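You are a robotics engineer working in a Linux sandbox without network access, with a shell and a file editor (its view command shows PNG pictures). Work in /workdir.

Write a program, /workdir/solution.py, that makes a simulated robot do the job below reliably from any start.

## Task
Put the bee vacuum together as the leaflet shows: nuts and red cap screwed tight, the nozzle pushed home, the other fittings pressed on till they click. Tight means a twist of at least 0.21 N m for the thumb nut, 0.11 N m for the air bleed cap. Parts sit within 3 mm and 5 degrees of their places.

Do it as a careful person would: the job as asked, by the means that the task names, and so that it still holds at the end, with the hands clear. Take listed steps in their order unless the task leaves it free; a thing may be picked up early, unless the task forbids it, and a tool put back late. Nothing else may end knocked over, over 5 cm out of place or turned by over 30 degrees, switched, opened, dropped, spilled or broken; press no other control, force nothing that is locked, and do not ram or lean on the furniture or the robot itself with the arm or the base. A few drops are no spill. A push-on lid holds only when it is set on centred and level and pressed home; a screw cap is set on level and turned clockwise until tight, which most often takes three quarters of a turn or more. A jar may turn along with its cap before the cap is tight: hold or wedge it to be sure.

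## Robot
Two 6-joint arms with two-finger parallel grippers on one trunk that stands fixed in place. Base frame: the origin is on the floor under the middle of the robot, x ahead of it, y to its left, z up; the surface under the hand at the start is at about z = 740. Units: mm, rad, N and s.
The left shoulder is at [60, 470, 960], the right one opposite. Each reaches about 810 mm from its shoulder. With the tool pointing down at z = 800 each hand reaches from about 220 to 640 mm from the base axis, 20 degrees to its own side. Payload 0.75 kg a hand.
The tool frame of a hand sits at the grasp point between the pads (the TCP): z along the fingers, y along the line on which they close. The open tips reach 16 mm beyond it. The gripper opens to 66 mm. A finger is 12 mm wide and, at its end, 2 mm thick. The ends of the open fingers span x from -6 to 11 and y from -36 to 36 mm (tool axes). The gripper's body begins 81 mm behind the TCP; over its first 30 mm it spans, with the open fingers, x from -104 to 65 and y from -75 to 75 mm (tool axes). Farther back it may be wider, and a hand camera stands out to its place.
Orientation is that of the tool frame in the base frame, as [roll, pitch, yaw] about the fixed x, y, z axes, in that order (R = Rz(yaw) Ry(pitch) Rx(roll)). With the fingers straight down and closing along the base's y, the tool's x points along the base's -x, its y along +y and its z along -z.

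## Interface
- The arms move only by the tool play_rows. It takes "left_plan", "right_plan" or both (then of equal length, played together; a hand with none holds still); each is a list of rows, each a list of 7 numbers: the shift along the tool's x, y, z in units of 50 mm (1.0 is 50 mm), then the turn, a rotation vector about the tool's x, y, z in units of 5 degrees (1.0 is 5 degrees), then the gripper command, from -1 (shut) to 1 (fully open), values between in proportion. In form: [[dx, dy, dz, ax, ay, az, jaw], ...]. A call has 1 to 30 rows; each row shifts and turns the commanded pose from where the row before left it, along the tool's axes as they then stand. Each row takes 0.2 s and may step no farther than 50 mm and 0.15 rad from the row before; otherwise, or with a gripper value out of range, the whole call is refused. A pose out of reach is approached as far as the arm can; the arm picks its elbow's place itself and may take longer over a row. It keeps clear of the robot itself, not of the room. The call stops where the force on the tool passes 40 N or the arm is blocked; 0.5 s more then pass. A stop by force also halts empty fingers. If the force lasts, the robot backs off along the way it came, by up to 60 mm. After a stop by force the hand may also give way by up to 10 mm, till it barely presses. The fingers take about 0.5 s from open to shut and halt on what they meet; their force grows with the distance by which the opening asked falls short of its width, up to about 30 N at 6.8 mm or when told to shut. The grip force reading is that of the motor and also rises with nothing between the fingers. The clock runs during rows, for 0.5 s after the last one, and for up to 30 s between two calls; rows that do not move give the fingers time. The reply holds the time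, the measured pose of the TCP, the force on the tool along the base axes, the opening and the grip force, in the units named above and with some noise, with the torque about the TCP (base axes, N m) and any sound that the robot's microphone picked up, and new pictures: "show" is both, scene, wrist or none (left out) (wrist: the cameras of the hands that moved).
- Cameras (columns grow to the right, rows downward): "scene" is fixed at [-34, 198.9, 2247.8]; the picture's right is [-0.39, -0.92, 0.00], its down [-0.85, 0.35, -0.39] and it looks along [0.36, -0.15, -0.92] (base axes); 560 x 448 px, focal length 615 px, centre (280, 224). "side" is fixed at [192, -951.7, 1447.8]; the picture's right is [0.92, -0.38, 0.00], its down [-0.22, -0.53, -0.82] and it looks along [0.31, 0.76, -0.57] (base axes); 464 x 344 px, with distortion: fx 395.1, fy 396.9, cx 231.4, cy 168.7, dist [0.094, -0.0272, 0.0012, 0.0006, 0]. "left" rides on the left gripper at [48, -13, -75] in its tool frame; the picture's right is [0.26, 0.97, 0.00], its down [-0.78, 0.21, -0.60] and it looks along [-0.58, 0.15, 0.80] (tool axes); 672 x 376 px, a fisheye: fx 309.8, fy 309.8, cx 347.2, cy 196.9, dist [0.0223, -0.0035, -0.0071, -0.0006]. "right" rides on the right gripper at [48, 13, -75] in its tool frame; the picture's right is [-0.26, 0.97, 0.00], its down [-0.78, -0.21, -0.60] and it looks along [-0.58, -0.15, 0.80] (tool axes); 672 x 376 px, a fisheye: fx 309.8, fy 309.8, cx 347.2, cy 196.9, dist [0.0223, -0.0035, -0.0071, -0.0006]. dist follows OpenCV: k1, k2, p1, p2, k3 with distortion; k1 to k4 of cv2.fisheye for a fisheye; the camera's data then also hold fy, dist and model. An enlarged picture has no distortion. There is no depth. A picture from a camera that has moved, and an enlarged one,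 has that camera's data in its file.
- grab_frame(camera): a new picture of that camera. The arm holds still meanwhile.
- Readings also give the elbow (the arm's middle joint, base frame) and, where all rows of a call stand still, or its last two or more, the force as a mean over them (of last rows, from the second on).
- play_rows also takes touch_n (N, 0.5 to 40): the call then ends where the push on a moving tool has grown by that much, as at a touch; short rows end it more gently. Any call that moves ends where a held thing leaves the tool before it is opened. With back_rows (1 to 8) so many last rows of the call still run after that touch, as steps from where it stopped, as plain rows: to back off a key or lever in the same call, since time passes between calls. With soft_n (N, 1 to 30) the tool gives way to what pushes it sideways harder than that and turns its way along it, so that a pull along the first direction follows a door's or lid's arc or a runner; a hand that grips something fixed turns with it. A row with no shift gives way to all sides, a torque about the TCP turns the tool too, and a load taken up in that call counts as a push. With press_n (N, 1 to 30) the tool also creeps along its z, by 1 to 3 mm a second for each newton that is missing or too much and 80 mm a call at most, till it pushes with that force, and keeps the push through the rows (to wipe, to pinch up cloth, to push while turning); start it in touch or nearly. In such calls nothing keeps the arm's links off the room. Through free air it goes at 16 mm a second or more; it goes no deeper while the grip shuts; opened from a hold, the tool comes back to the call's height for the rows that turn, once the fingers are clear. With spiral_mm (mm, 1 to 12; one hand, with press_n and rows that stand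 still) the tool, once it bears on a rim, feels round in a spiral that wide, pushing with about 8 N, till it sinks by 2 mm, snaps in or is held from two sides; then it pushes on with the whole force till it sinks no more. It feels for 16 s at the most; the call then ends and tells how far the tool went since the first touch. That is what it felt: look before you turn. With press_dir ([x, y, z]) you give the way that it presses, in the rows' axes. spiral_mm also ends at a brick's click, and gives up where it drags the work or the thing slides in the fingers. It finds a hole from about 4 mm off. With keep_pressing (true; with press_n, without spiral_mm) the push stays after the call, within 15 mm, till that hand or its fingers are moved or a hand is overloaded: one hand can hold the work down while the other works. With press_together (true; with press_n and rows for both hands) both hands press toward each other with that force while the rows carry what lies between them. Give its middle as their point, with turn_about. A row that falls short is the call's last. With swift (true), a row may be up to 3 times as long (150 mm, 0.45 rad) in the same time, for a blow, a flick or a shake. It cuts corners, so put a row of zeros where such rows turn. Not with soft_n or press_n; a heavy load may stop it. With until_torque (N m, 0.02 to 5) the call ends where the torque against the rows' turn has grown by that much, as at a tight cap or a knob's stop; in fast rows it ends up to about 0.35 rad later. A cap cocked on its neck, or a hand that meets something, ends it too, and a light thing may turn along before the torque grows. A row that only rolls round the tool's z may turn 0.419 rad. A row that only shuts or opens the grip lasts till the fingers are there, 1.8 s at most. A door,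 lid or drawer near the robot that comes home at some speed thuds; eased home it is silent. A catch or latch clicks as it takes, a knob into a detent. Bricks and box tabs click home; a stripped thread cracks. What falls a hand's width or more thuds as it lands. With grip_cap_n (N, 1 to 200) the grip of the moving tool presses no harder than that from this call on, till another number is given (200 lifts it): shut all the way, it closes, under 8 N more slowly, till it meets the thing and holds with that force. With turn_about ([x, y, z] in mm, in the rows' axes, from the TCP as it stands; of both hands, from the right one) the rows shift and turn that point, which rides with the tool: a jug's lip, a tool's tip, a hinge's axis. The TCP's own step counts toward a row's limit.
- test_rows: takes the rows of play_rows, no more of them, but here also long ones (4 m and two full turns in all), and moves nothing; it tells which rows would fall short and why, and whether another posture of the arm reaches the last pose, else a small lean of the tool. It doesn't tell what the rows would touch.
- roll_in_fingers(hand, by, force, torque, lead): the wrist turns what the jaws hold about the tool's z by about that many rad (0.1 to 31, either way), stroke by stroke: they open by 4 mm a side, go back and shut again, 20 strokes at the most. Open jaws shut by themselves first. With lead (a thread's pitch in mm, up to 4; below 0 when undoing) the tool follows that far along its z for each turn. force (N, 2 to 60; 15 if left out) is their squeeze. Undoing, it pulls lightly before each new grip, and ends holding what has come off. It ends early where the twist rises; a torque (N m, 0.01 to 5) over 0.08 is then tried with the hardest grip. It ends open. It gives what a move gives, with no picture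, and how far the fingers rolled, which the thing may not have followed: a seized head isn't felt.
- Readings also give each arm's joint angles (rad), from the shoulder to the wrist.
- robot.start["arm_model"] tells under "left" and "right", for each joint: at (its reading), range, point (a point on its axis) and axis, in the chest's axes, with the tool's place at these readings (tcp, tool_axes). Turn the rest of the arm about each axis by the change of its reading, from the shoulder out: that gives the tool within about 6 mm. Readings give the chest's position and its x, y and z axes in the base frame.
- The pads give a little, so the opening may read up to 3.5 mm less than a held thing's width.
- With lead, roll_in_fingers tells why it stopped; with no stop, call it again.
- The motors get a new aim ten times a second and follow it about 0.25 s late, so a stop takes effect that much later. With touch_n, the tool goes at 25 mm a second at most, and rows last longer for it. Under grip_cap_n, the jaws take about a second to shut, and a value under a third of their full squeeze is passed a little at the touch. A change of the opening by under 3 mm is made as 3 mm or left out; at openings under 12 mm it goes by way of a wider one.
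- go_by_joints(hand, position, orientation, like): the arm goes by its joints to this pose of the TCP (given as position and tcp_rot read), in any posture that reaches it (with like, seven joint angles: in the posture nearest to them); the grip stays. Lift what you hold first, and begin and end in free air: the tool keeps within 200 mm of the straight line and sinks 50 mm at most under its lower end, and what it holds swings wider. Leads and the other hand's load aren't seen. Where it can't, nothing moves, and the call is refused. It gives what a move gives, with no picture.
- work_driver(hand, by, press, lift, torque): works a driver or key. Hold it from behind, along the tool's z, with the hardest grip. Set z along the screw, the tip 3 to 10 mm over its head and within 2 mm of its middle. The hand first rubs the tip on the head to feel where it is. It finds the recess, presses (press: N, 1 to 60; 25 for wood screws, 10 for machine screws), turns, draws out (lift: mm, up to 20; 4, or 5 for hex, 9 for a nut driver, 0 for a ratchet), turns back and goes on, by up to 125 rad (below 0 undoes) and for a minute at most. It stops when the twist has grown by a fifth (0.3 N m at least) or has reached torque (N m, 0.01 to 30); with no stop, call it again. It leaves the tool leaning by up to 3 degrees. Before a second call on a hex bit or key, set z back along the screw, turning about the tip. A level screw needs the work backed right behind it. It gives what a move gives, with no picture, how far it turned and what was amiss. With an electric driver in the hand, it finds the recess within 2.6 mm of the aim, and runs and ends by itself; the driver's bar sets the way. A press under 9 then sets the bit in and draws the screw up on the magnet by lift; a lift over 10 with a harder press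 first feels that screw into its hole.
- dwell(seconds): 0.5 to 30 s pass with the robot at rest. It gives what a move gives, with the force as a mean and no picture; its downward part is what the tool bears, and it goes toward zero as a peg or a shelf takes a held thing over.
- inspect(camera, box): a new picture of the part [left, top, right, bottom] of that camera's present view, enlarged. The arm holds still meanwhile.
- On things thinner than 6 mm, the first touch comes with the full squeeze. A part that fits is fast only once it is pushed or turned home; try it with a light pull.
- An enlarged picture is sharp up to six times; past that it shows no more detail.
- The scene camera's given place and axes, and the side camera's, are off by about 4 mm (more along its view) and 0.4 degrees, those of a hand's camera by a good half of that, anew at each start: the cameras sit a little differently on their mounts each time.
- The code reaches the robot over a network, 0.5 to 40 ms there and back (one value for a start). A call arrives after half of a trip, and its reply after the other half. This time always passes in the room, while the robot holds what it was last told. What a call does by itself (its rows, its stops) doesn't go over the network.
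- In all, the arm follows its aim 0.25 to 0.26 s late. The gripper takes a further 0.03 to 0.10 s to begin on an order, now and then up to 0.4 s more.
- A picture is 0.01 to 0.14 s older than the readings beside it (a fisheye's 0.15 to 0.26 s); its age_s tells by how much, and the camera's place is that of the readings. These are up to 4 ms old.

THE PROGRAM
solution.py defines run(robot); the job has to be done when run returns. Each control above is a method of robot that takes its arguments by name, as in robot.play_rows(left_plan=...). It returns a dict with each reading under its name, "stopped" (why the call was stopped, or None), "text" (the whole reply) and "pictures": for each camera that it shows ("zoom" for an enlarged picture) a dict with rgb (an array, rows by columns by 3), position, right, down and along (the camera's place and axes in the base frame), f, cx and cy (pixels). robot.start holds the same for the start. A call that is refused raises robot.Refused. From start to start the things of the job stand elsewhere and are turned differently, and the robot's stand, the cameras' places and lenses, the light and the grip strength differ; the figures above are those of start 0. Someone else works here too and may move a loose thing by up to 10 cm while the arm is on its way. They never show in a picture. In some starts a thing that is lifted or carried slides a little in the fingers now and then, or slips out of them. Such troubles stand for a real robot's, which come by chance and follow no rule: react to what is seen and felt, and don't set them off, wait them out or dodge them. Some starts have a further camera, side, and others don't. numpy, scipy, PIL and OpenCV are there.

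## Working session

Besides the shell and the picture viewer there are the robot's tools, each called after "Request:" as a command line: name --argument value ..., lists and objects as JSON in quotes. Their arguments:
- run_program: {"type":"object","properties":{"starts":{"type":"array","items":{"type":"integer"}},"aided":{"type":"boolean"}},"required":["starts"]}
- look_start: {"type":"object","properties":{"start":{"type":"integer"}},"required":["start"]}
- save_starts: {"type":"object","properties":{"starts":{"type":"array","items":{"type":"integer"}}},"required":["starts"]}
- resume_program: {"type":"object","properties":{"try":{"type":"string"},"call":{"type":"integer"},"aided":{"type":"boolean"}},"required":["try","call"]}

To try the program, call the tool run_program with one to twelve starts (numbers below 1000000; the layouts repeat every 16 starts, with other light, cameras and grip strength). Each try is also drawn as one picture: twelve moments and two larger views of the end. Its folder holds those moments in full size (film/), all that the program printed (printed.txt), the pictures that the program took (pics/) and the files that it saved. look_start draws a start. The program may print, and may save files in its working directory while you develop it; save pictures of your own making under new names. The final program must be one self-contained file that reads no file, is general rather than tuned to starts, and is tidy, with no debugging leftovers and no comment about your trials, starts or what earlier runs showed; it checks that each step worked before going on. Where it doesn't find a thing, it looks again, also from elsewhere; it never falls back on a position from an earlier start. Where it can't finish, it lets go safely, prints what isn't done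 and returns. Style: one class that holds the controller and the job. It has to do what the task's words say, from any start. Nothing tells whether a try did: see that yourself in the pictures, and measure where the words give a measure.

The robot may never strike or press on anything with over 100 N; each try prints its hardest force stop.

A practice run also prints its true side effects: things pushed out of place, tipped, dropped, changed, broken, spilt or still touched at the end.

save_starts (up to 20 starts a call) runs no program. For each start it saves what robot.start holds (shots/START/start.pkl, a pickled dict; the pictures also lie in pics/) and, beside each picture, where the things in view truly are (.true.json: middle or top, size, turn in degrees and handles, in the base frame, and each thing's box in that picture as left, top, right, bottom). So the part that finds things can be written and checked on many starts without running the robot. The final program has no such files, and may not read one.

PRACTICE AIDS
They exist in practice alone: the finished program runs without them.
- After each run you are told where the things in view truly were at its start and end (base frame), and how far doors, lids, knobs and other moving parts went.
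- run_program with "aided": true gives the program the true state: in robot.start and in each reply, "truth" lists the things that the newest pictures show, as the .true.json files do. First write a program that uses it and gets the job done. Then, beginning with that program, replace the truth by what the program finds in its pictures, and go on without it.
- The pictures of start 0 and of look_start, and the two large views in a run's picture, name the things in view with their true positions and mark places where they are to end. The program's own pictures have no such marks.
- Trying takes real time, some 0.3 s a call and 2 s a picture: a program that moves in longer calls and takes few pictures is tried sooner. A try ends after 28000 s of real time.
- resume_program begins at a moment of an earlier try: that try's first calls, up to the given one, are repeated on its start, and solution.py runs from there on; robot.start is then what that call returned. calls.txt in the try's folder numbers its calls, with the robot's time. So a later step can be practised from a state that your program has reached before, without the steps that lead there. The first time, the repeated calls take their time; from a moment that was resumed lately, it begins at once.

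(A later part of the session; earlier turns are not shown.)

View /tmp/o.jpg

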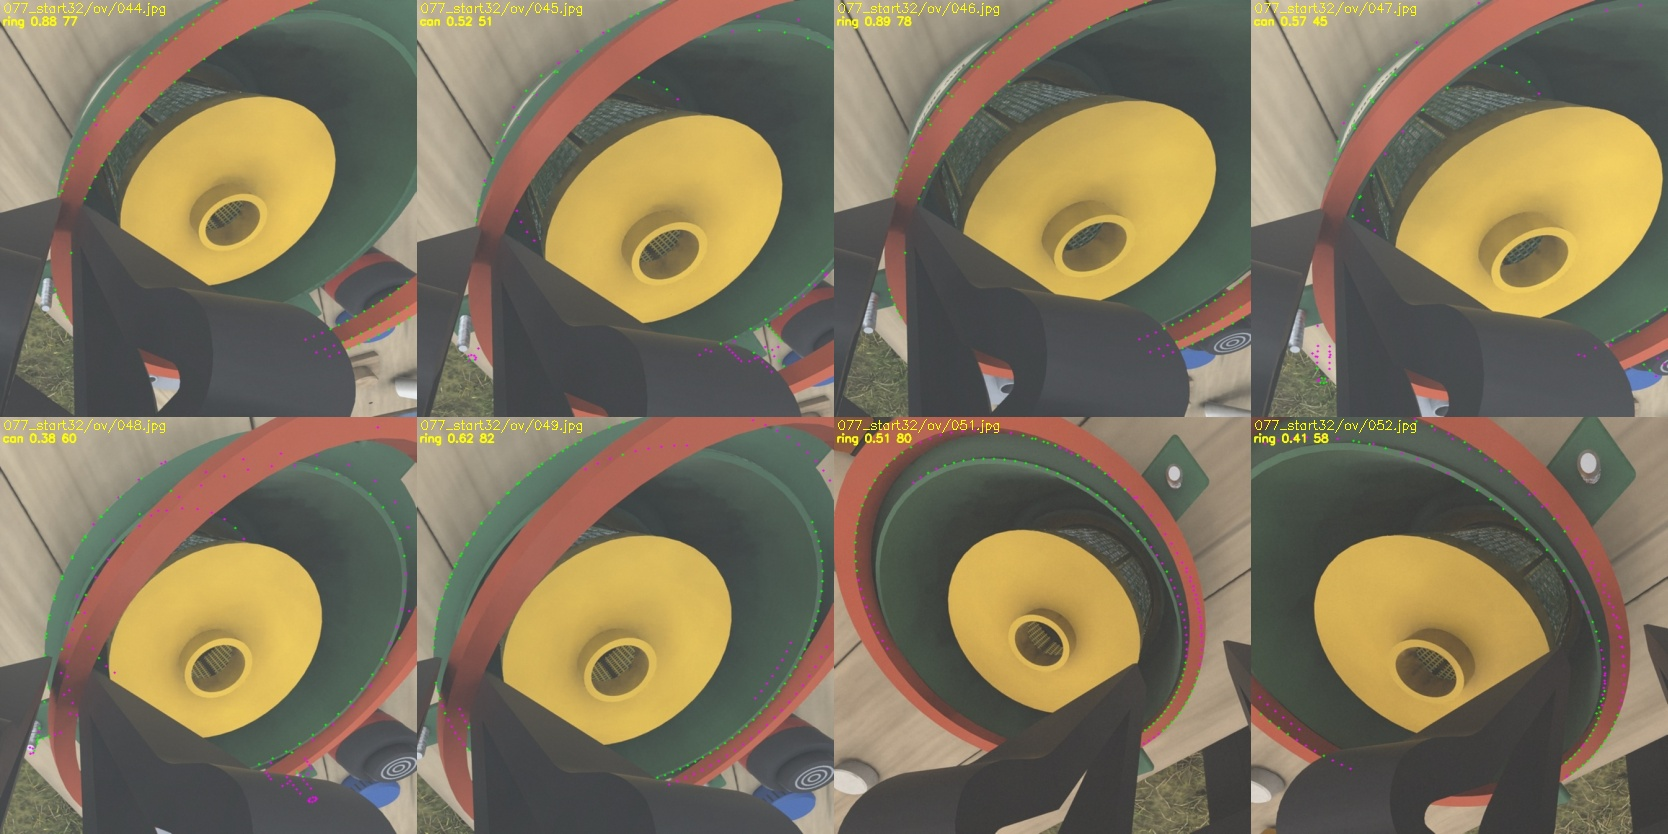

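```bash
cd /workdir && wc -l src/*.py && cat src/g_handling.py
```

```text
   155 src/a_geometry.py
   179 src/b_models.py
   193 src/c_vision.py
   124 src/d_space.py
   111 src/e_parts.py
   172 src/e_survey.py
   399 src/f_control.py
   362 src/g_handling.py
   117 src/h_screwing.py
   321 src/i_job.py
  2133 total

    # ------------------------------------------------------------ planning grasps

    def merit(self, hand, T, opening, obstacles, lift, way=(0, 0, 1)):
        """How well the hand works at pose T and up to lift from it along a way; under 4 it can't.

        A pose counts for less where a try has just gone wrong."""
        poses, room = (T, pose(None, lift * np.array(way)) @ T, T @ at(z=-45)), 25.0
        for P in poses:
            room = min(room, hand_room(hand, P, opening, obstacles))
            if room < 4:
                return room
        merit = 4 + (room - 3) * np.exp(-0.5 * max(strain(hand, P) for P in poses))
        for troubled, P in self.troubles:
            if troubled == hand and norm(P[:3, 3] - T[:3, 3]) < 110 and norm(P[:3, :3] - T[:3, :3]) < 0.3:
                merit = min(merit, LEAST_MERIT + 0.3 * (merit - LEAST_MERIT))
        return merit

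    def taking(self, hand, thing, grasp, origin):
        """The best merit for taking the thing from an origin, and the pose alike to it that has this merit."""
        opening, obstacles = opening_for(thing.kind, grasp), self.obstacles(thing)
        origins = alike(thing.kind, above_table(thing.kind, origin))
        return max(((self.merit(hand, T @ grasp, opening, obstacles, 25), T) for T in origins), key=FIRST)

    def putting(self, hand, thing, grasp, place, lift):
        """The same for putting it in a place, along its own axis unless it lies."""
        opening, obstacles = width_for(thing.kind, grasp) + 3, self.obstacles(thing)
        way = place[:3, 2] if thing.kind == 'nozzle' else (0, 0, 1)
        return max(((self.merit(hand, T @ grasp, opening, obstacles, lift, way), T) for T in alike(thing.kind, place)), key=FIRST)

    def plan(self, thing, place, tilts, hands=HANDS, lift=20, origin=None):
        """The hand, grasp and poses by which the thing best gets to a place, from where it is or from an origin; or None."""
        plans = []
        for hand in hands:
            for grasp, awkwardness in grasps(hand, thing.kind, tilts):
                take, start = self.taking(hand, thing, grasp, thing.T if origin is None else origin)
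                put, end = self.putting(hand, thing, grasp, place, lift) if take >= LEAST_MERIT else (0, None)
                if put >= LEAST_MERIT:
                    plans.append(Record(hand=hand, grasp=grasp, start=start, end=end,
                                        merit=np.log((take - 4) * (put - 4)) - 0.03 * awkwardness))
        return max(plans, key=lambda plan: plan.merit, default=None)

    def givers(self, thing):
        """The hands that can take the thing in some way."""
        return [hand for hand in HANDS
                if any(self.taking(hand, thing, grasp, thing.T)[0] >= LEAST_MERIT for grasp, _ in grasps(hand, thing.kind, None))]

    def takers(self, thing, place):
        """The hands that can fit the thing in its place."""
        spec = PARTS[thing.kind]
        return [hand for hand in HANDS if any(self.putting(hand, thing, grasp, place, spec.lift)[0] >= LEAST_MERIT
                                              for grasp, _ in grasps(hand, thing.kind, spec.tilts))]

    # ------------------------------------------------------------ taking and placing

    def expect(self, hand, thing, within, yaw=None):
        thing.lost = not self.look_at(hand, thing, within, yaw)
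        thing.misses = thing.misses + 1 if thing.lost else 0
        if thing.lost:
            raise RuntimeError(f'the {thing.kind} is not where it was seen')

    def approach(self, hand, thing, grasp, opening):
        """Brings the open fingers round a thing, looking twice on the way. Tells whether the grasp suits what is seen."""
        clear = free_of(SHAPES[thing.kind], grasp, opening)
        self.take_turn(hand)
        self.arms[hand].opening = opening
        self.travel(hand, thing.T @ grasp @ at(z=-clear - 45))
        self.expect(hand, thing, 25)
        if self.merit(hand, above_table(thing.kind, thing.T) @ grasp, opening, self.obstacles(thing), 20) < 1:
            return False
        self.glide(hand, thing.T @ grasp @ at(z=-clear))
        self.expect(hand, thing, 6)
        self.settle(hand, thing.T @ grasp @ at(z=-clear), 1.5, 2.5)
        self.glide(hand, thing.T @ grasp, 12)
        if self.settle(hand, thing.T @ grasp, 0.9, 0.9) > 3:
            raise RuntimeError(f'the fingers do not get round the {thing.kind}')
        return True

    def lay_hold(self, hand, thing, grasp):
        arm, width = self.arms[hand], width_for(thing.kind, grasp)
        if not self.approach(hand, thing, grasp, opening_for(thing.kind, grasp)):
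            return False
        self.grip(hand, 0)
        if not width - 6 < self.width(hand) < width + 5:
            thing.lost = on_table(thing)
            raise RuntimeError(f'the fingers shut to {self.width(hand)} mm on the {thing.kind}')
        arm.held, arm.grasp, arm.source = thing, inv(thing.T) @ self.tool(hand), thing.T
        arm.grasp = pose(None, (grasp[:3, 3] - arm.grasp[:3, 3]) @ grasp[:3, 1] * grasp[:3, 1]) @ arm.grasp
        return True

    def take(self, thing, plan):
        """Lifts a thing. Tells whether it did; if not, the thing stands otherwise than the plan supposed."""
        thing.T = plan.start
        if not self.lay_hold(plan.hand, thing, plan.grasp):
            return False
        self.glide(plan.hand, raised(self.goal(plan.hand), 25), 10)
        self.check_hold(plan.hand)
        return True

    def check_hold(self, hand, view=None):
        """Sees how the held thing sits in the fingers."""
        arm = self.arms[hand]
        thing, shape = arm.held, SHAPES[arm.held.kind]
        thing.T = self.tool(hand) @ inv(arm.grasp)
        view = view or self.look(hand, self.points_of(thing), 6)
        T = view.tool @ inv(arm.grasp)
        doubt = (2, 2, 2, 0.05, 0.05, 0.05)
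        found = best_fit(view, shape, T, doubt, [view.fingers])
        if found.share < 0.85:
            pinch = view.tool @ PINCH
            slides = [pinch @ step((x, 0, z, 0, swing, 0)) @ inv(pinch) @ T for x in span(6, 1) for z in span(6, 1)
                      for swing in span(14, 2) * DEG]
            slides += [T @ at(yaw=twist) for twist in span(18, 2) * DEG if not PARTS[thing.kind].round]
            slid = best_fit(view, shape, search(view, shape, T, np.array(slides), [view.fingers])[0], doubt, [view.fingers])
            found = slid if slid.share > found.share + 0.05 else found
        if found.share < GOOD_SHARE:
            raise RuntimeError(f'the {thing.kind} is not seen in the fingers')
        arm.grasp, thing.T = inv(found.T) @ view.tool, found.T

    def let_go(self, hand, rise=40):
        """Opens the fingers as far as there is room for, and draws them back."""
        arm = self.arms[hand]
        thing, T, width = arm.held, self.tool(hand), self.width(hand)
        obstacles = self.obstacles()
        arm.held = None
        self.grip(hand, next((min(66, width + more) for more in (18, 14, 10, 7)
                              if hand_room(hand, T, width + more, obstacles) > 6), min(66, width + 5)))
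        self.glide(hand, self.goal(hand) @ at(z=-rise), 14)

    def line_up(self, hand, base, seat, before):
        """Holds the part so far before its seat, by what the hand's camera sees of it and of the base.

        Returns the part's pose at the seat."""
        arm = self.arms[hand]
        seen = PARTS[arm.held.kind].wide or base.kind == 'board'  # these were sighted beforehand
        for _ in range(3):
            self.check_hold(hand)
            seen |= self.look_at(hand, base, 5)
            if not seen:
                raise RuntimeError(f'the {base.kind} is not where it was seen')
            place = base.seen @ inv(base.seat) @ seat
            T = place @ at(z=before) @ arm.grasp
            far = norm(self.tool(hand)[:3, 3] - T[:3, 3])
            if far > 2:
                self.glide(hand, T, 8)
            if far < 12:
                break
        self.settle(hand, T, 0.5, 1.5, inv(arm.grasp)[:3, 3], place[:3, :3])
        return place

    def carry_to(self, hand, base, seat, lift, hover=0.0):
        """Brings the held part to lift before a seat, provided that the hand has room there as it holds the part."""
        arm, place = self.arms[hand], base.T @ inv(base.seat) @ seat
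        self.travel(hand, place @ at(z=lift) @ arm.grasp)
        self.check_hold(hand)
        if hand_room(hand, place @ at(z=hover) @ arm.grasp, self.width(hand), self.obstacles()) < -2:
            raise RuntimeError(f'the {arm.held.kind} has slid too far in the fingers')

    def insert(self, hand, base, seat, entry, force):
        """Brings the held part into a seat, feeling round where it lands on the rim. Returns how far it stays short."""
        arm = self.arms[hand]
        for aside in FEELING_ROUND:
            place = self.line_up(hand, base, seat @ at(*aside), entry + 3)
            short = self.press(hand, place @ arm.grasp, force, -place[:3, 2], entry)
            if short < entry - 2.5:
                return short
            self.glide(hand, place @ at(z=entry + 8) @ arm.grasp, 8)
        raise RuntimeError(f'the {arm.held.kind} does not enter its seat')

    def measure(self, hand, thing, base):
        """Sees a part that has been put on, together with its base. Returns its pose on the can, or None."""
        self.look_at(hand, base, 5)
        found = self.find_in(self.look(hand, self.points_of(thing), 8), thing, 5, 0 if PARTS[thing.kind].round else 0.1,
                             (5, 5, 5, 0.1, 0.1, 0.1))
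        if found.share < GOOD_SHARE:
            return None
        thing.T = found.T
        return base.seat @ inv(base.seen) @ found.T

    def sight(self, hand, base, T):
        """Looks at a base with the empty hand from where it will bring a part that hides it."""
        self.take_turn(hand)
        self.arms[hand].opening = 66
        self.travel(hand, T)
        self.expect(hand, base, 20)

    def deck(self):
        """The part by which the can is seen and moved."""
        plate = self.thing('plate')
        return plate if plate.built else self.thing('can')

    # ------------------------------------------------------------ shifting parts on the table

    def lane(self, width, room):
        """The part of the table over which the can slides to its site, with so much room round that."""
        circles = [circle(radius, 0, T)[1][0] for radius, T in ((width, self.thing('can').T), (room, SITE))]
        return hull_of(np.vstack(circles))

    def set_down(self, hand, end):
        """Stands the held thing at this pose on the table, or the elbow on the peg."""
        arm = self.arms[hand]
        thing = arm.held
        if thing.kind == 'elbow' and lean_of(end) < 0.2:
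            board = self.thing('board')
            seat = PEG @ at(yaw=yaw_of(inv(board.T) @ end))
            self.carry_to(hand, board, seat, 38)
            self.insert(hand, board, seat, 16, 3)
            end = end @ LEAN_ON_PEG if not lean_of(end) else end
        else:
            self.travel(hand, raised(end @ arm.grasp, 20))
            with suppress(RuntimeError):
                self.check_hold(hand)
            self.press(hand, end @ arm.grasp, 2)
        self.let_go(hand, 50)
        thing.T = pose(end[:3, :3], (*thing.T[:2, 3], end[2, 3]))

    def free_spots(self, thing, giver, taker, off_lane=False):
        """Places on the table where there is room for the thing and both hands may reach it, the likeliest first."""
        radius = disc_of(SHAPES[thing.kind], ORIGIN)[2] * (2 if thing.kind == 'elbow' or toppled(thing) else 1)
        low, high = self.table + ((radius + 15,), (-radius - 15,))
        spots = np.mgrid[low[0]:min(high[0], 720):15, low[1]:high[1]:15].reshape(2, -1).T
        taken = [hull_of(self.points_of(other)) for other in self.things if other is not thing]
        room = np.min([outside(hull, spots) for hull in taken + [self.lane(110, 145)] * off_lane], axis=0) - radius
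        spots, room = spots[room > 12], room[room > 12]
        away = {hand: np.linalg.norm(spots - shoulder(hand)[:2], axis=1) for hand in HANDS}
        cost = (np.maximum(abs(away[taker] - 450) - 70, 0) + 0.6 * np.maximum(away[giver] - 560, 0) - np.minimum(room, 60)
                + 0.1 * np.linalg.norm(spots - thing.T[:2, 3], axis=1) + 0.6 * np.maximum(low[0] + 50 - spots[:, 0], 0))
        chosen = []
        for spot in spots[np.argsort(cost)]:
            if len(chosen) < 12 and all(norm(spot - other) > 50 for other in chosen):
                chosen.append(spot)
        return chosen

    def stands(self, thing, giver, taker, off_lane=False):
        """Poses at which the thing can stand while a hand takes it anew."""
        if thing.kind == 'elbow':
            return [upright(self.thing('board').T @ PEG @ at(yaw=turn * DEG)) for turn in range(0, 360, 20)]
        if thing.kind == 'nozzle':
            return [self.thing('board').T @ CRADLE]
        return [at(x, y, TABLE, yaw_of(thing.T) + turn * DEG) for x, y in self.free_spots(thing, giver, taker, off_lane)
                for turn in ((0, 45, 90, 135) if thing.kind == 'battery' else (0,))]

    def staging(self, thing, place, off_lane=False):
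        """A plan that brings the thing to a spot from which it can be put in its place."""
        spec, options = PARTS[thing.kind], []
        for giver, taker in product(self.givers(thing), self.takers(thing, place)):
            enough = len(options) + (3 if spec.round else 8)
            for spot in self.stands(thing, giver, taker, off_lane):
                left = spot @ (LEAN_ON_PEG if thing.kind == 'elbow' else ORIGIN)
                second = len(options) < enough and self.plan(thing, place, spec.tilts, [taker], spec.lift, left)
                first = second and self.plan(thing, spot, None, [giver], 38 if thing.kind == 'elbow' else 20)
                if first:
                    options.append((first.merit + second.merit, first))
        return max(options, key=FIRST, default=(0, None))[1]

    def easing(self, thing):
        """A plan that brings the thing at least to where it is easier to take.

        The elbow is laid with its bend towards the arm, and what has toppled is laid so that it can be stood up."""
        for hand in self.givers(thing):
            choices = [self.stands(thing, hand, hand)]
            for x, y in self.free_spots(thing, hand, hand)[:4] if thing.kind == 'elbow' else ():
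                wanted = np.arctan2(*(shoulder(hand)[:2] - (x, y))[::-1]) - np.arctan2(thing.T[1, 2], thing.T[0, 2])
                choices.append([pose(rot(z=wanted + turn) @ thing.T[:3, :3], (x, y, thing.T[2, 3])) for turn in (0, 0.5, -0.5)])
            for x, y in self.free_spots(thing, hand, hand)[:8] if toppled(thing) else ():
                outward, rest = np.arctan2(*((x, y) - shoulder(hand)[:2])[::-1]), resting(thing.kind, ON_SIDE)
                ends = [at(x, y, TABLE, outward + turn * DEG) @ rest for turn in (0, 45, -45, 90, -90)]
                choices.append(end for end in ends if self.plan(thing, at(x, y, TABLE, outward), None, [hand], 20, end))
            for ends in choices:
                plans = [plan for end in islice(ends, 18) if (plan := self.plan(thing, end, None, [hand], 38))]
                if plans:
                    return max(plans, key=lambda plan: plan.merit)
        return None

    def shift(self, thing, plan):
        if thing.kind == 'elbow' and lean_of(plan.end) < 0.2:
            board = self.thing('board')
            self.sight(plan.hand, board, board.T @ pose(down(), (20, 0, 120)))
        if self.take(thing, plan):
            self.set_down(plan.hand, plan.end)

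    def fetch(self, thing, seat):
        """Takes a thing so that it can be put in its seat, if need be by way of another spot.

        Returns the hand and the seat, turned as suits that hand."""
        spec, can = PARTS[thing.kind], self.thing('can')
        for _ in range(8):
            place = can.T @ seat @ at(z=spec.hover)
            plan = self.plan(thing, place, spec.tilts, HANDS, spec.lift)
            if plan:
                if spec.wide:
                    self.sight(plan.hand, self.deck(), raised(plan.end @ plan.grasp, 70))
                if not self.take(thing, plan):
                    continue
                _, end = self.putting(plan.hand, thing, self.arms[plan.hand].grasp, can.T @ seat @ at(z=spec.hover), spec.lift)
                return plan.hand, inv(can.T) @ end @ at(z=-spec.hover)
            plan = self.staging(thing, place)
            if not plan and self.deck() is can and not self.at_site():
                self.bring_can()
            elif plan := plan or self.easing(thing):
                self.shift(thing, plan)
            else:
                break
        raise RuntimeError(f'no hand can bring the {thing.kind} to its place')

    # ------------------------------------------------------------ moving the can

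    def can_path(self, target):
        start = self.thing('can').T
        shift, turn = (target[:3, 3] - start[:3, 3]) * (1, 1, 0), wrap(yaw_of(target) - yaw_of(start))
        count = 2 + int(max(norm(shift), 100 * abs(turn)) / 15)
        return [pose(None, s * shift) @ start @ at(yaw=s * turn) for s in np.linspace(0, 1, count)]

    def at_site(self, within=9, turned=7):
        way = gap(self.thing('can').T, SITE)
        return norm(way[:2]) < within and abs(way[5]) < turned * DEG

    def bring_can(self):
        """Clears the way and slides the can to its site."""
        for thing in self.things * 2:
            if thing.built or thing.kind in FIXTURES or self.at_site():
                continue
            in_lane = outside(self.lane(88, 115), self.points_of(thing)[::3]).min() < 0
            if in_lane or norm(thing.T[:2, 3] - SITE[:2, 3]) < 170:
                seat = LUGS[0] @ PLATE_TOP if thing.kind == 'nut' else PARTS[thing.kind].seat
                plan = self.staging(thing, SITE @ seat @ at(z=PARTS[thing.kind].hover), off_lane=True)
                if plan:
                    self.shift(thing, plan)
                elif in_lane:
                    raise RuntimeError(f'the {thing.kind} is in the way of the can')
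        self.move_can()

    def move_can(self):
        """Slides the can over the table, in as many pulls as it takes."""
        can, deck = self.thing('can'), self.deck()
        for _ in range(8):
            if self.at_site():
                return
            path, options = self.can_path(SITE), []
            obstacles = self.obstacles(*[thing for thing in self.things if thing.built])
            for hand, grasp in product(HANDS, LUG_GRASPS):
                merits, last = [], joints(hand, can.T @ grasp)
                for T in path if hand_room(hand, can.T @ grasp, 46, self.obstacles(can)) > 2 else ():
                    merit, q = self.merit(hand, T @ grasp, 46, obstacles, 40), joints(hand, T @ grasp)
                    if merit < 6 or abs(q - last).max() > 1:
                        break
                    merits.append(merit)
                    last = q
                if len(merits) > 1:
                    options.append((len(merits) + min(merits) / 30 - grasp[2, 2], len(merits), hand, grasp))
            if not options:
                break
            _, count, hand, grasp = max(options, key=FIRST)
            if not self.approach(hand, deck, inv(deck.seat) @ grasp, 46):
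                continue
            self.grip(hand, 0)
            grasp, poses = inv(can.T) @ raised(self.goal(hand), 3), self.can_path(path[count - 1])
            self.haul(hand, [joints(hand, between(A, B, s) @ grasp) for A, B in zip(poses, poses[1:]) for s in (0.5, 1)])
            self.move_thing(can, upright(self.tool(hand) @ inv(grasp), can.T[2, 3]))
            self.let_go(hand, 90)
            self.expect(hand, deck, 30, 0.4)
        raise RuntimeError('the can could not be brought to its place')
```

```bash
cd /workdir && cat src/i_job.py
```

```text
    # ------------------------------------------------------------ surveying the table

    def scene_view(self):
        """The scene camera's picture, put together from enlarged parts, with both arms out of the way."""
        for hand in HANDS:
            self.park(hand)
        whole = self.call('grab_frame', camera='scene')['pictures']['scene']
        size = np.array(whole['rgb'].shape[1::-1])
        tile = size // 3 + 2
        corners = [(size - tile) * (column, row) // 2 for row in range(3) for column in range(3)]
        tiles = [self.call('inspect', camera='scene', box=np.r_[corner, corner + tile].tolist()) for corner in corners]
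        picture = stitch(whole, [reply['pictures']['zoom'] for reply in tiles], 3)
        return make_view(picture, pose(None, self.scene_shift) @ camera_pose(picture))

    def hand_views(self):
        """Pictures of the table from high above it, taken by one hand after the other."""
        for hand in HANDS:
            for x, y, heading in ((300, 640, 0), (300, 400, 0), (300, 150, 0), (400, 150, -1.3), (400, 330, 1.3)):
                self.arms[hand].opening = 66
                self.travel(hand, pose(down(heading * SIDE[hand], -0.1), (x, y * SIDE[hand], 1030)))
                yield self.hand_picture(hand, [150, 0, 545, 375])
            self.park(hand)

    def find_things(self, view):
        """Looks all over the table for the things that are sought: the large ones first, then among what they leave."""
        tones = tones_of(view, pixels_over(view, MID_TABLE if self.table is None else self.table, TABLE))
        if self.table is None:
            self.table = table_extent(view, tones)
        for by_colour in (True, False):
            for thing in [thing for thing in self.parts if thing.sought and (by_colour or thing.kind not in FIXTURES)]:
                others = [other for other in self.things if not other.sought and not other.lost]
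                colour = coloured(tones, COLOURS[thing.kind]) if by_colour else unlike_wood(tones)
                covering = [other for other in others if not (other.built and thing.built)]
                mistaken = by_colour and thing.misses > 1 and not thing.built
                colour = colour * pixels_beside(view, covering + [thing] * mistaken)
                poses = [thing.seat] if thing.built else rests(thing.kind, thing.lost and thing.T is not None)
                found = spot(view, colour, thing.kind, poses, self.table,
                             [(SHAPES[other.kind], other.T) for other in others], 0.55 if by_colour else 0.7)
                if found:
                    self.move_thing(thing, found.T)
                    thing.sought = thing.lost = False

    def survey(self):
        """Finds the loose parts and the can, unless they are still where they were; the hands look for what stays lost."""
        view, astray = self.scene_view(), [thing for thing in self.things if thing.lost and not thing.built]
        for thing in self.parts:
            if thing.kind in FIXTURES or thing.T is None:
                thing.sought = thing.T is None and thing.kind in COLOURS
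            elif thing.lost:
                thing.sought = not thing.built or thing is self.deck()
            else:
                thing.sought = ((on_table(thing) or thing is self.deck())
                                and not still_there(view, thing.kind, thing.T, self.obstacles(thing)))
        self.find_things(view)
        for thing in self.parts:
            thing.sought &= thing.lost and thing.kind not in FIXTURES
        views = self.hand_views()
        while missing := [thing.kind for thing in self.parts if thing.sought]:
            view = next(views, None)
            if view is None:
                raise RuntimeError(f"the {' and the '.join(missing)} cannot be found")
            self.find_things(view)
        board = self.thing('board')
        if board.T is None:
            board.T = upright(self.thing('nozzle').T @ inv(CRADLE), TABLE)
        for thing in astray:
            self.see_how_it_lies(thing)

    def see_how_it_lies(self, thing):
        """Looks from near by which way up a thing is."""
        poses, middle = rests(thing.kind, True), apply(thing.T, filling(SHAPES[thing.kind])).mean(0)
        hand = min(HANDS, key=lambda hand: norm(middle - shoulder(hand)))
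        T = self.viewpoint(hand, thing, 0, 0.2, 190)
        if len(poses) > 1 and T is not None:
            self.take_turn(hand)
            self.arms[hand].opening = 66
            self.travel(hand, T)
            view = self.look(hand, self.points_of(thing), 20)
            found = max(fits_at(view, thing.kind, poses, *middle[:2], self.blockers(view, thing), 16), key=evidence)
            if found.share > GOOD_SHARE:
                thing.T = found.T

    # ------------------------------------------------------------ the steps of the leaflet

    def put_on(self, kind):
        """Sets a part in its seat and, if it is one that clicks, presses it home."""
        thing, spec = self.thing(kind), PARTS[kind]
        seat = self.thing('cage').seat @ at(z=94) if kind == 'cage top' else spec.seat
        if not thing.built and sits(kind, self.thing('can').T @ seat, thing.T):
            self.build_in(thing, seat)
        if not thing.built:
            hand, seat = self.fetch(thing, seat)
            base, clicks = self.deck(), self.clicks
            self.carry_to(hand, base, seat, spec.lift, spec.hover)
            if spec.lift > spec.entry + 30:
                place = self.line_up(hand, base, seat, spec.lift - 22)
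                self.glide(hand, place @ at(z=spec.entry + 8) @ self.arms[hand].grasp, 12)
            short = self.insert(hand, base, seat, spec.entry, spec.force)
            thing.fast = self.clicks > clicks
            self.let_go(hand, 60)
            found = self.measure(hand, thing, base)
            if not thing.fast and (found is None or not sits(kind, seat, found, short)):
                raise RuntimeError(f'the {kind} does not sit in its seat')
            if found is not None and kind in ('cage', 'elbow'):  # these have play
                off = gap(seat, found)
                seat = seat @ (at(*off[:2]) if kind == 'cage' else at(yaw=off[5]))
            self.build_in(thing, seat)
        if spec.thumb and not thing.fast:
            self.thumb(thing)

    def thumb(self, thing):
        """Presses a part home with the fingertips."""
        spec, obstacles, tips = PARTS[thing.kind], self.obstacles(thing), at(3.5, 0, 16)
        point, opening = spec.thumb
        headings = (90, 270) if thing.kind == 'elbow' else range(0, 360, 30)
        options = [(hand, pose(down(heading * DEG, tilt * DEG), point) @ inv(tips), tilt)
                   for hand in HANDS for heading in headings for tilt in STEEP]
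        hand, grasp, _ = max(options, key=lambda o: self.merit(o[0], thing.T @ o[1], opening, obstacles, 30) - 0.2 * o[2])
        self.take_turn(hand)
        self.arms[hand].opening = 66
        self.travel(hand, raised(thing.T @ grasp, 45))
        self.expect(hand, self.deck(), 10)
        self.look_at(hand, thing, 6)
        self.grip(hand, opening)
        for force in (spec.force, spec.force + 5):
            self.glide(hand, raised(thing.T @ grasp, 10), 10)
            self.settle(hand, raised(thing.T @ grasp, 10), 1.0, 2.0)
            clicks = self.clicks
            self.press(hand, thing.T @ grasp, force)
            if self.clicks > clicks:
                break
        self.glide(hand, raised(thing.T @ grasp, 45), 14)
        self.grip(hand, 66)
        found = self.measure(hand, thing, self.deck())
        if self.clicks == clicks and (found is None or norm(found[:3, 3] - thing.seat[:3, 3]) > 2):
            raise RuntimeError(f'the {thing.kind} does not click home')
        thing.fast = True

    def start_nut(self, lug):
        """Runs a nut down its stud, but not yet tight, which would tip the plate."""
        seat = lug @ PLATE_TOP
        nuts = [thing for thing in self.things if thing.kind == 'nut']
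        nut = next((nut for nut in nuts if nut.built and norm(nut.seat[:3, 3] - seat[:3, 3]) < 10), None)
        if nut:
            hand = self.reach_over(nut)
        else:
            nut = min((nut for nut in nuts if not nut.built), key=lambda nut: norm(nut.T[:3, 3] - shoulder('left')))
            hand, seat = self.fetch(nut, seat)
            self.start_thread(hand, seat)
            for _ in range(4):
                self.stroke(hand, nut)
        self.leave_thread(hand)

    def screw_tight(self, thing):
        hand = self.reach_over(thing)
        self.tighten(hand, thing)
        self.leave_thread(hand)
        found = self.measure(hand, thing, self.thing('plate'))
        if found is not None and found[2, 3] - thing.seat[2, 3] > 3:
            raise RuntimeError(f'the {thing.kind} is tight before it is down')

    def leave_thread(self, hand):
        self.glide(hand, raised(self.tool(hand), 45))
        self.look_at(hand, self.thing('plate'), 12)

    def start_cap(self):
        cap = self.thing('cap')
        if not cap.built:
            hand, seat = self.fetch(cap, PARTS['cap'].seat)
            self.start_thread(hand, seat)
            self.leave_thread(hand)

    def slide(self, hand, place):
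        """Slides the held nozzle along the tube, so gently that the elbow stays on. Returns how far it is short of home."""
        arm, way, entry = self.arms[hand], -place[:3, 2], PARTS['nozzle'].entry
        aside, push, stalls, felt = np.zeros(3), 0.0, 0, []
        depth = aim = (arm.held.T[:3, 3] - place[:3, 3]) @ way
        for _ in range(90):
            free = depth < -entry - 1
            aim = aim + 2 if free else max(aim, min(aim + 1, depth + 1.5))
            self.follow(hand, [joints(hand, pose(None, aside + aim * way) @ place @ arm.grasp)] * 3, push * way)
            miss = place[:3, 3] - arm.held.T[:3, 3]
            before, depth = depth, -miss @ way
            felt.append(-self.force(hand) @ way)
            self.trace(hand, place @ arm.grasp, depth, push, felt[-1])
            stalls = stalls + 1 if depth - before < 0.35 and aim - depth > (4 if free else 1.2) else 0
            near = depth > -2
            if self.popped or depth > 1.2 or (near and (stalls > 1 or felt[-1] > np.median(felt[-8:]) + 1.2)):
                break
            if stalls > 1 and (free or push > 3.2):
                break
            if free:
                aside += np.clip(0.5 * (miss + depth * way), -0.6, 0.6)
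            elif stalls and not near:
                push += 0.5
        self.follow(hand, [joints(hand, pose(None, aside + depth * way) @ place @ arm.grasp)] * 3)
        return -depth

    def push_nozzle_on(self):
        nozzle, elbow, spec = self.thing('nozzle'), self.thing('elbow'), PARTS['nozzle']
        seat = elbow.seat @ NOZZLE_SEAT
        if not elbow.fast:
            self.thumb(elbow)
        self.popped = False
        if not nozzle.built:
            hand, seat = self.fetch(nozzle, seat)
            self.carry_to(hand, elbow, seat, spec.lift)
            for aside in FEELING_ROUND:
                place = self.line_up(hand, elbow, seat @ at(*aside), spec.entry + 14)
                if self.slide(hand, place) < spec.entry - 8:
                    break
                self.glide(hand, place @ at(z=spec.entry + 14) @ self.arms[hand].grasp, 4)
                if self.popped:
                    elbow.fast = False
                    raise RuntimeError('the elbow has come loose')
            else:
                raise RuntimeError('the nozzle does not go on the tube')
        elif not nozzle.fast:
            plan = self.plan(nozzle, nozzle.T, spec.tilts)
            if plan:
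                hand, nozzle.T = plan.hand, plan.start
            if not plan or not self.lay_hold(hand, nozzle, plan.grasp):
                raise RuntimeError('no hand reaches the nozzle')
            self.look_at(hand, elbow, 5)
            place = elbow.seen @ NOZZLE_SEAT
            self.slide(hand, place @ at(yaw=yaw_of(inv(place) @ nozzle.T)))
        else:
            return
        self.build_in(nozzle, inv(self.thing('can').T) @ nozzle.T)
        self.let_go(hand, 60)
        elbow.fast = not self.popped
        found = self.measure(hand, nozzle, elbow)
        if found is not None:
            nozzle.seat = found
        nozzle.fast = elbow.fast and gap(seat, nozzle.seat)[2] < 1.8
        if not nozzle.fast:
            raise RuntimeError('the nozzle is not home' if elbow.fast else 'the elbow has come loose')

    def steps(self):
        nuts = [thing for thing in self.parts if thing.kind == 'nut']
        return [('finding the parts', self.survey), ('calibrating the arms', self.calibrate),
                *[(kind, partial(self.put_on, kind)) for kind in ('cage', 'cage top', 'ring')],
                ('placing the can', self.bring_can), ('plate', partial(self.put_on, 'plate')),
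                *[(f'nut {k + 1}', partial(self.start_nut, lug)) for k, lug in enumerate(LUGS)],
                *[(f'tightening nut {k + 1}', partial(self.screw_tight, nut)) for k, nut in enumerate(nuts)],
                *[(f'checking nut {k + 1}', partial(self.screw_tight, nut)) for k, nut in enumerate(nuts)],
                ('cap', self.start_cap), ('tightening the cap', partial(self.screw_tight, self.thing('cap'))),
                *[(kind, partial(self.put_on, kind)) for kind in ('filter', 'motor', 'battery', 'muffler', 'elbow')],
                ('nozzle', self.push_nozzle_on)]

    # ------------------------------------------------------------ when something goes wrong

    def free_hand(self, hand):
        """Puts back what the hand holds, or opens it, and draws it away."""
        arm = self.arms[hand]
        thing = arm.held
        if thing and not thing.built and self.width(hand) > width_for(thing.kind, arm.grasp) - 6:
            on_can = thing.T[2, 3] > TABLE + 60 and norm(thing.T[:2, 3] - self.thing('can').T[:2, 3]) < 130
            self.glide(hand, pose(None, 40 * (thing.T[:3, 2] if on_can else np.array([0, 0, 1]))) @ self.tool(hand), 10)
            self.set_down(hand, arm.source)
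        elif thing or self.tool(hand)[2, 3] < 1000:
            self.let_go(hand, 60)
            if thing and not thing.built:
                thing.lost = not self.fell_on_can(hand, thing)

    def fell_on_can(self, hand, thing):
        """Looks whether a thing that has slipped from the hand lies on the can below it."""
        spec = PARTS[thing.kind]
        if norm(thing.T[:2, 3] - self.thing('can').T[:2, 3]) > 130:
            return False
        thing.T = pose(thing.T[:3, :3], (*thing.T[:2, 3], TABLE + spec.seat[2, 3] + 5))
        found = self.find_in(self.look(hand, self.points_of(thing), 25), thing, 20, 0 if spec.round else 0.2,
                             (10, 10, 8, 0.15, 0.15, 0.2), span(9, 3))
        thing.T = found.T
        return found.share > SURE_SHARE and found.count > 40

    def clear_hands(self):
        for hand in HANDS:
            for _ in range(3):
                with suppress(RuntimeError, self.robot.Refused):
                    self.free_hand(hand)
                    break

    def attempt(self, step):
        """Does a step; after trouble it frees the hands, looks at the table anew and tries again."""
        self.troubles = []
        for failures in range(TRIES):
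            try:
                if failures:
                    self.clear_hands()
                    self.survey()
                    if self.thing('plate').built and not self.at_site(45, 25):
                        self.bring_can()
                return step()
            except (RuntimeError, self.robot.Refused) as trouble:
                if failures == TRIES - 1 or self.reading['clock'] > PATIENCE:
                    raise
                self.troubles += [(hand, self.goal(hand)) for hand in HANDS]
                print(f'Trying again, since {trouble}.')

    def assemble(self):
        left = self.steps()
        for hand in HANDS:
            self.anchor(hand)
        try:
            while left:
                self.attempt(left[0][1])
                left.pop(0)
        except (RuntimeError, self.robot.Refused) as trouble:
            print(f"Giving up, since {trouble}. Not done: {', '.join(name for name, _ in left)}.")
            self.clear_hands()
        else:
            print('The bee vacuum is put together.')
        for hand in HANDS:
            with suppress(RuntimeError, self.robot.Refused):
                self.park(hand)


def run(robot):
    BeeVacuumJob(robot).assemble()
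```

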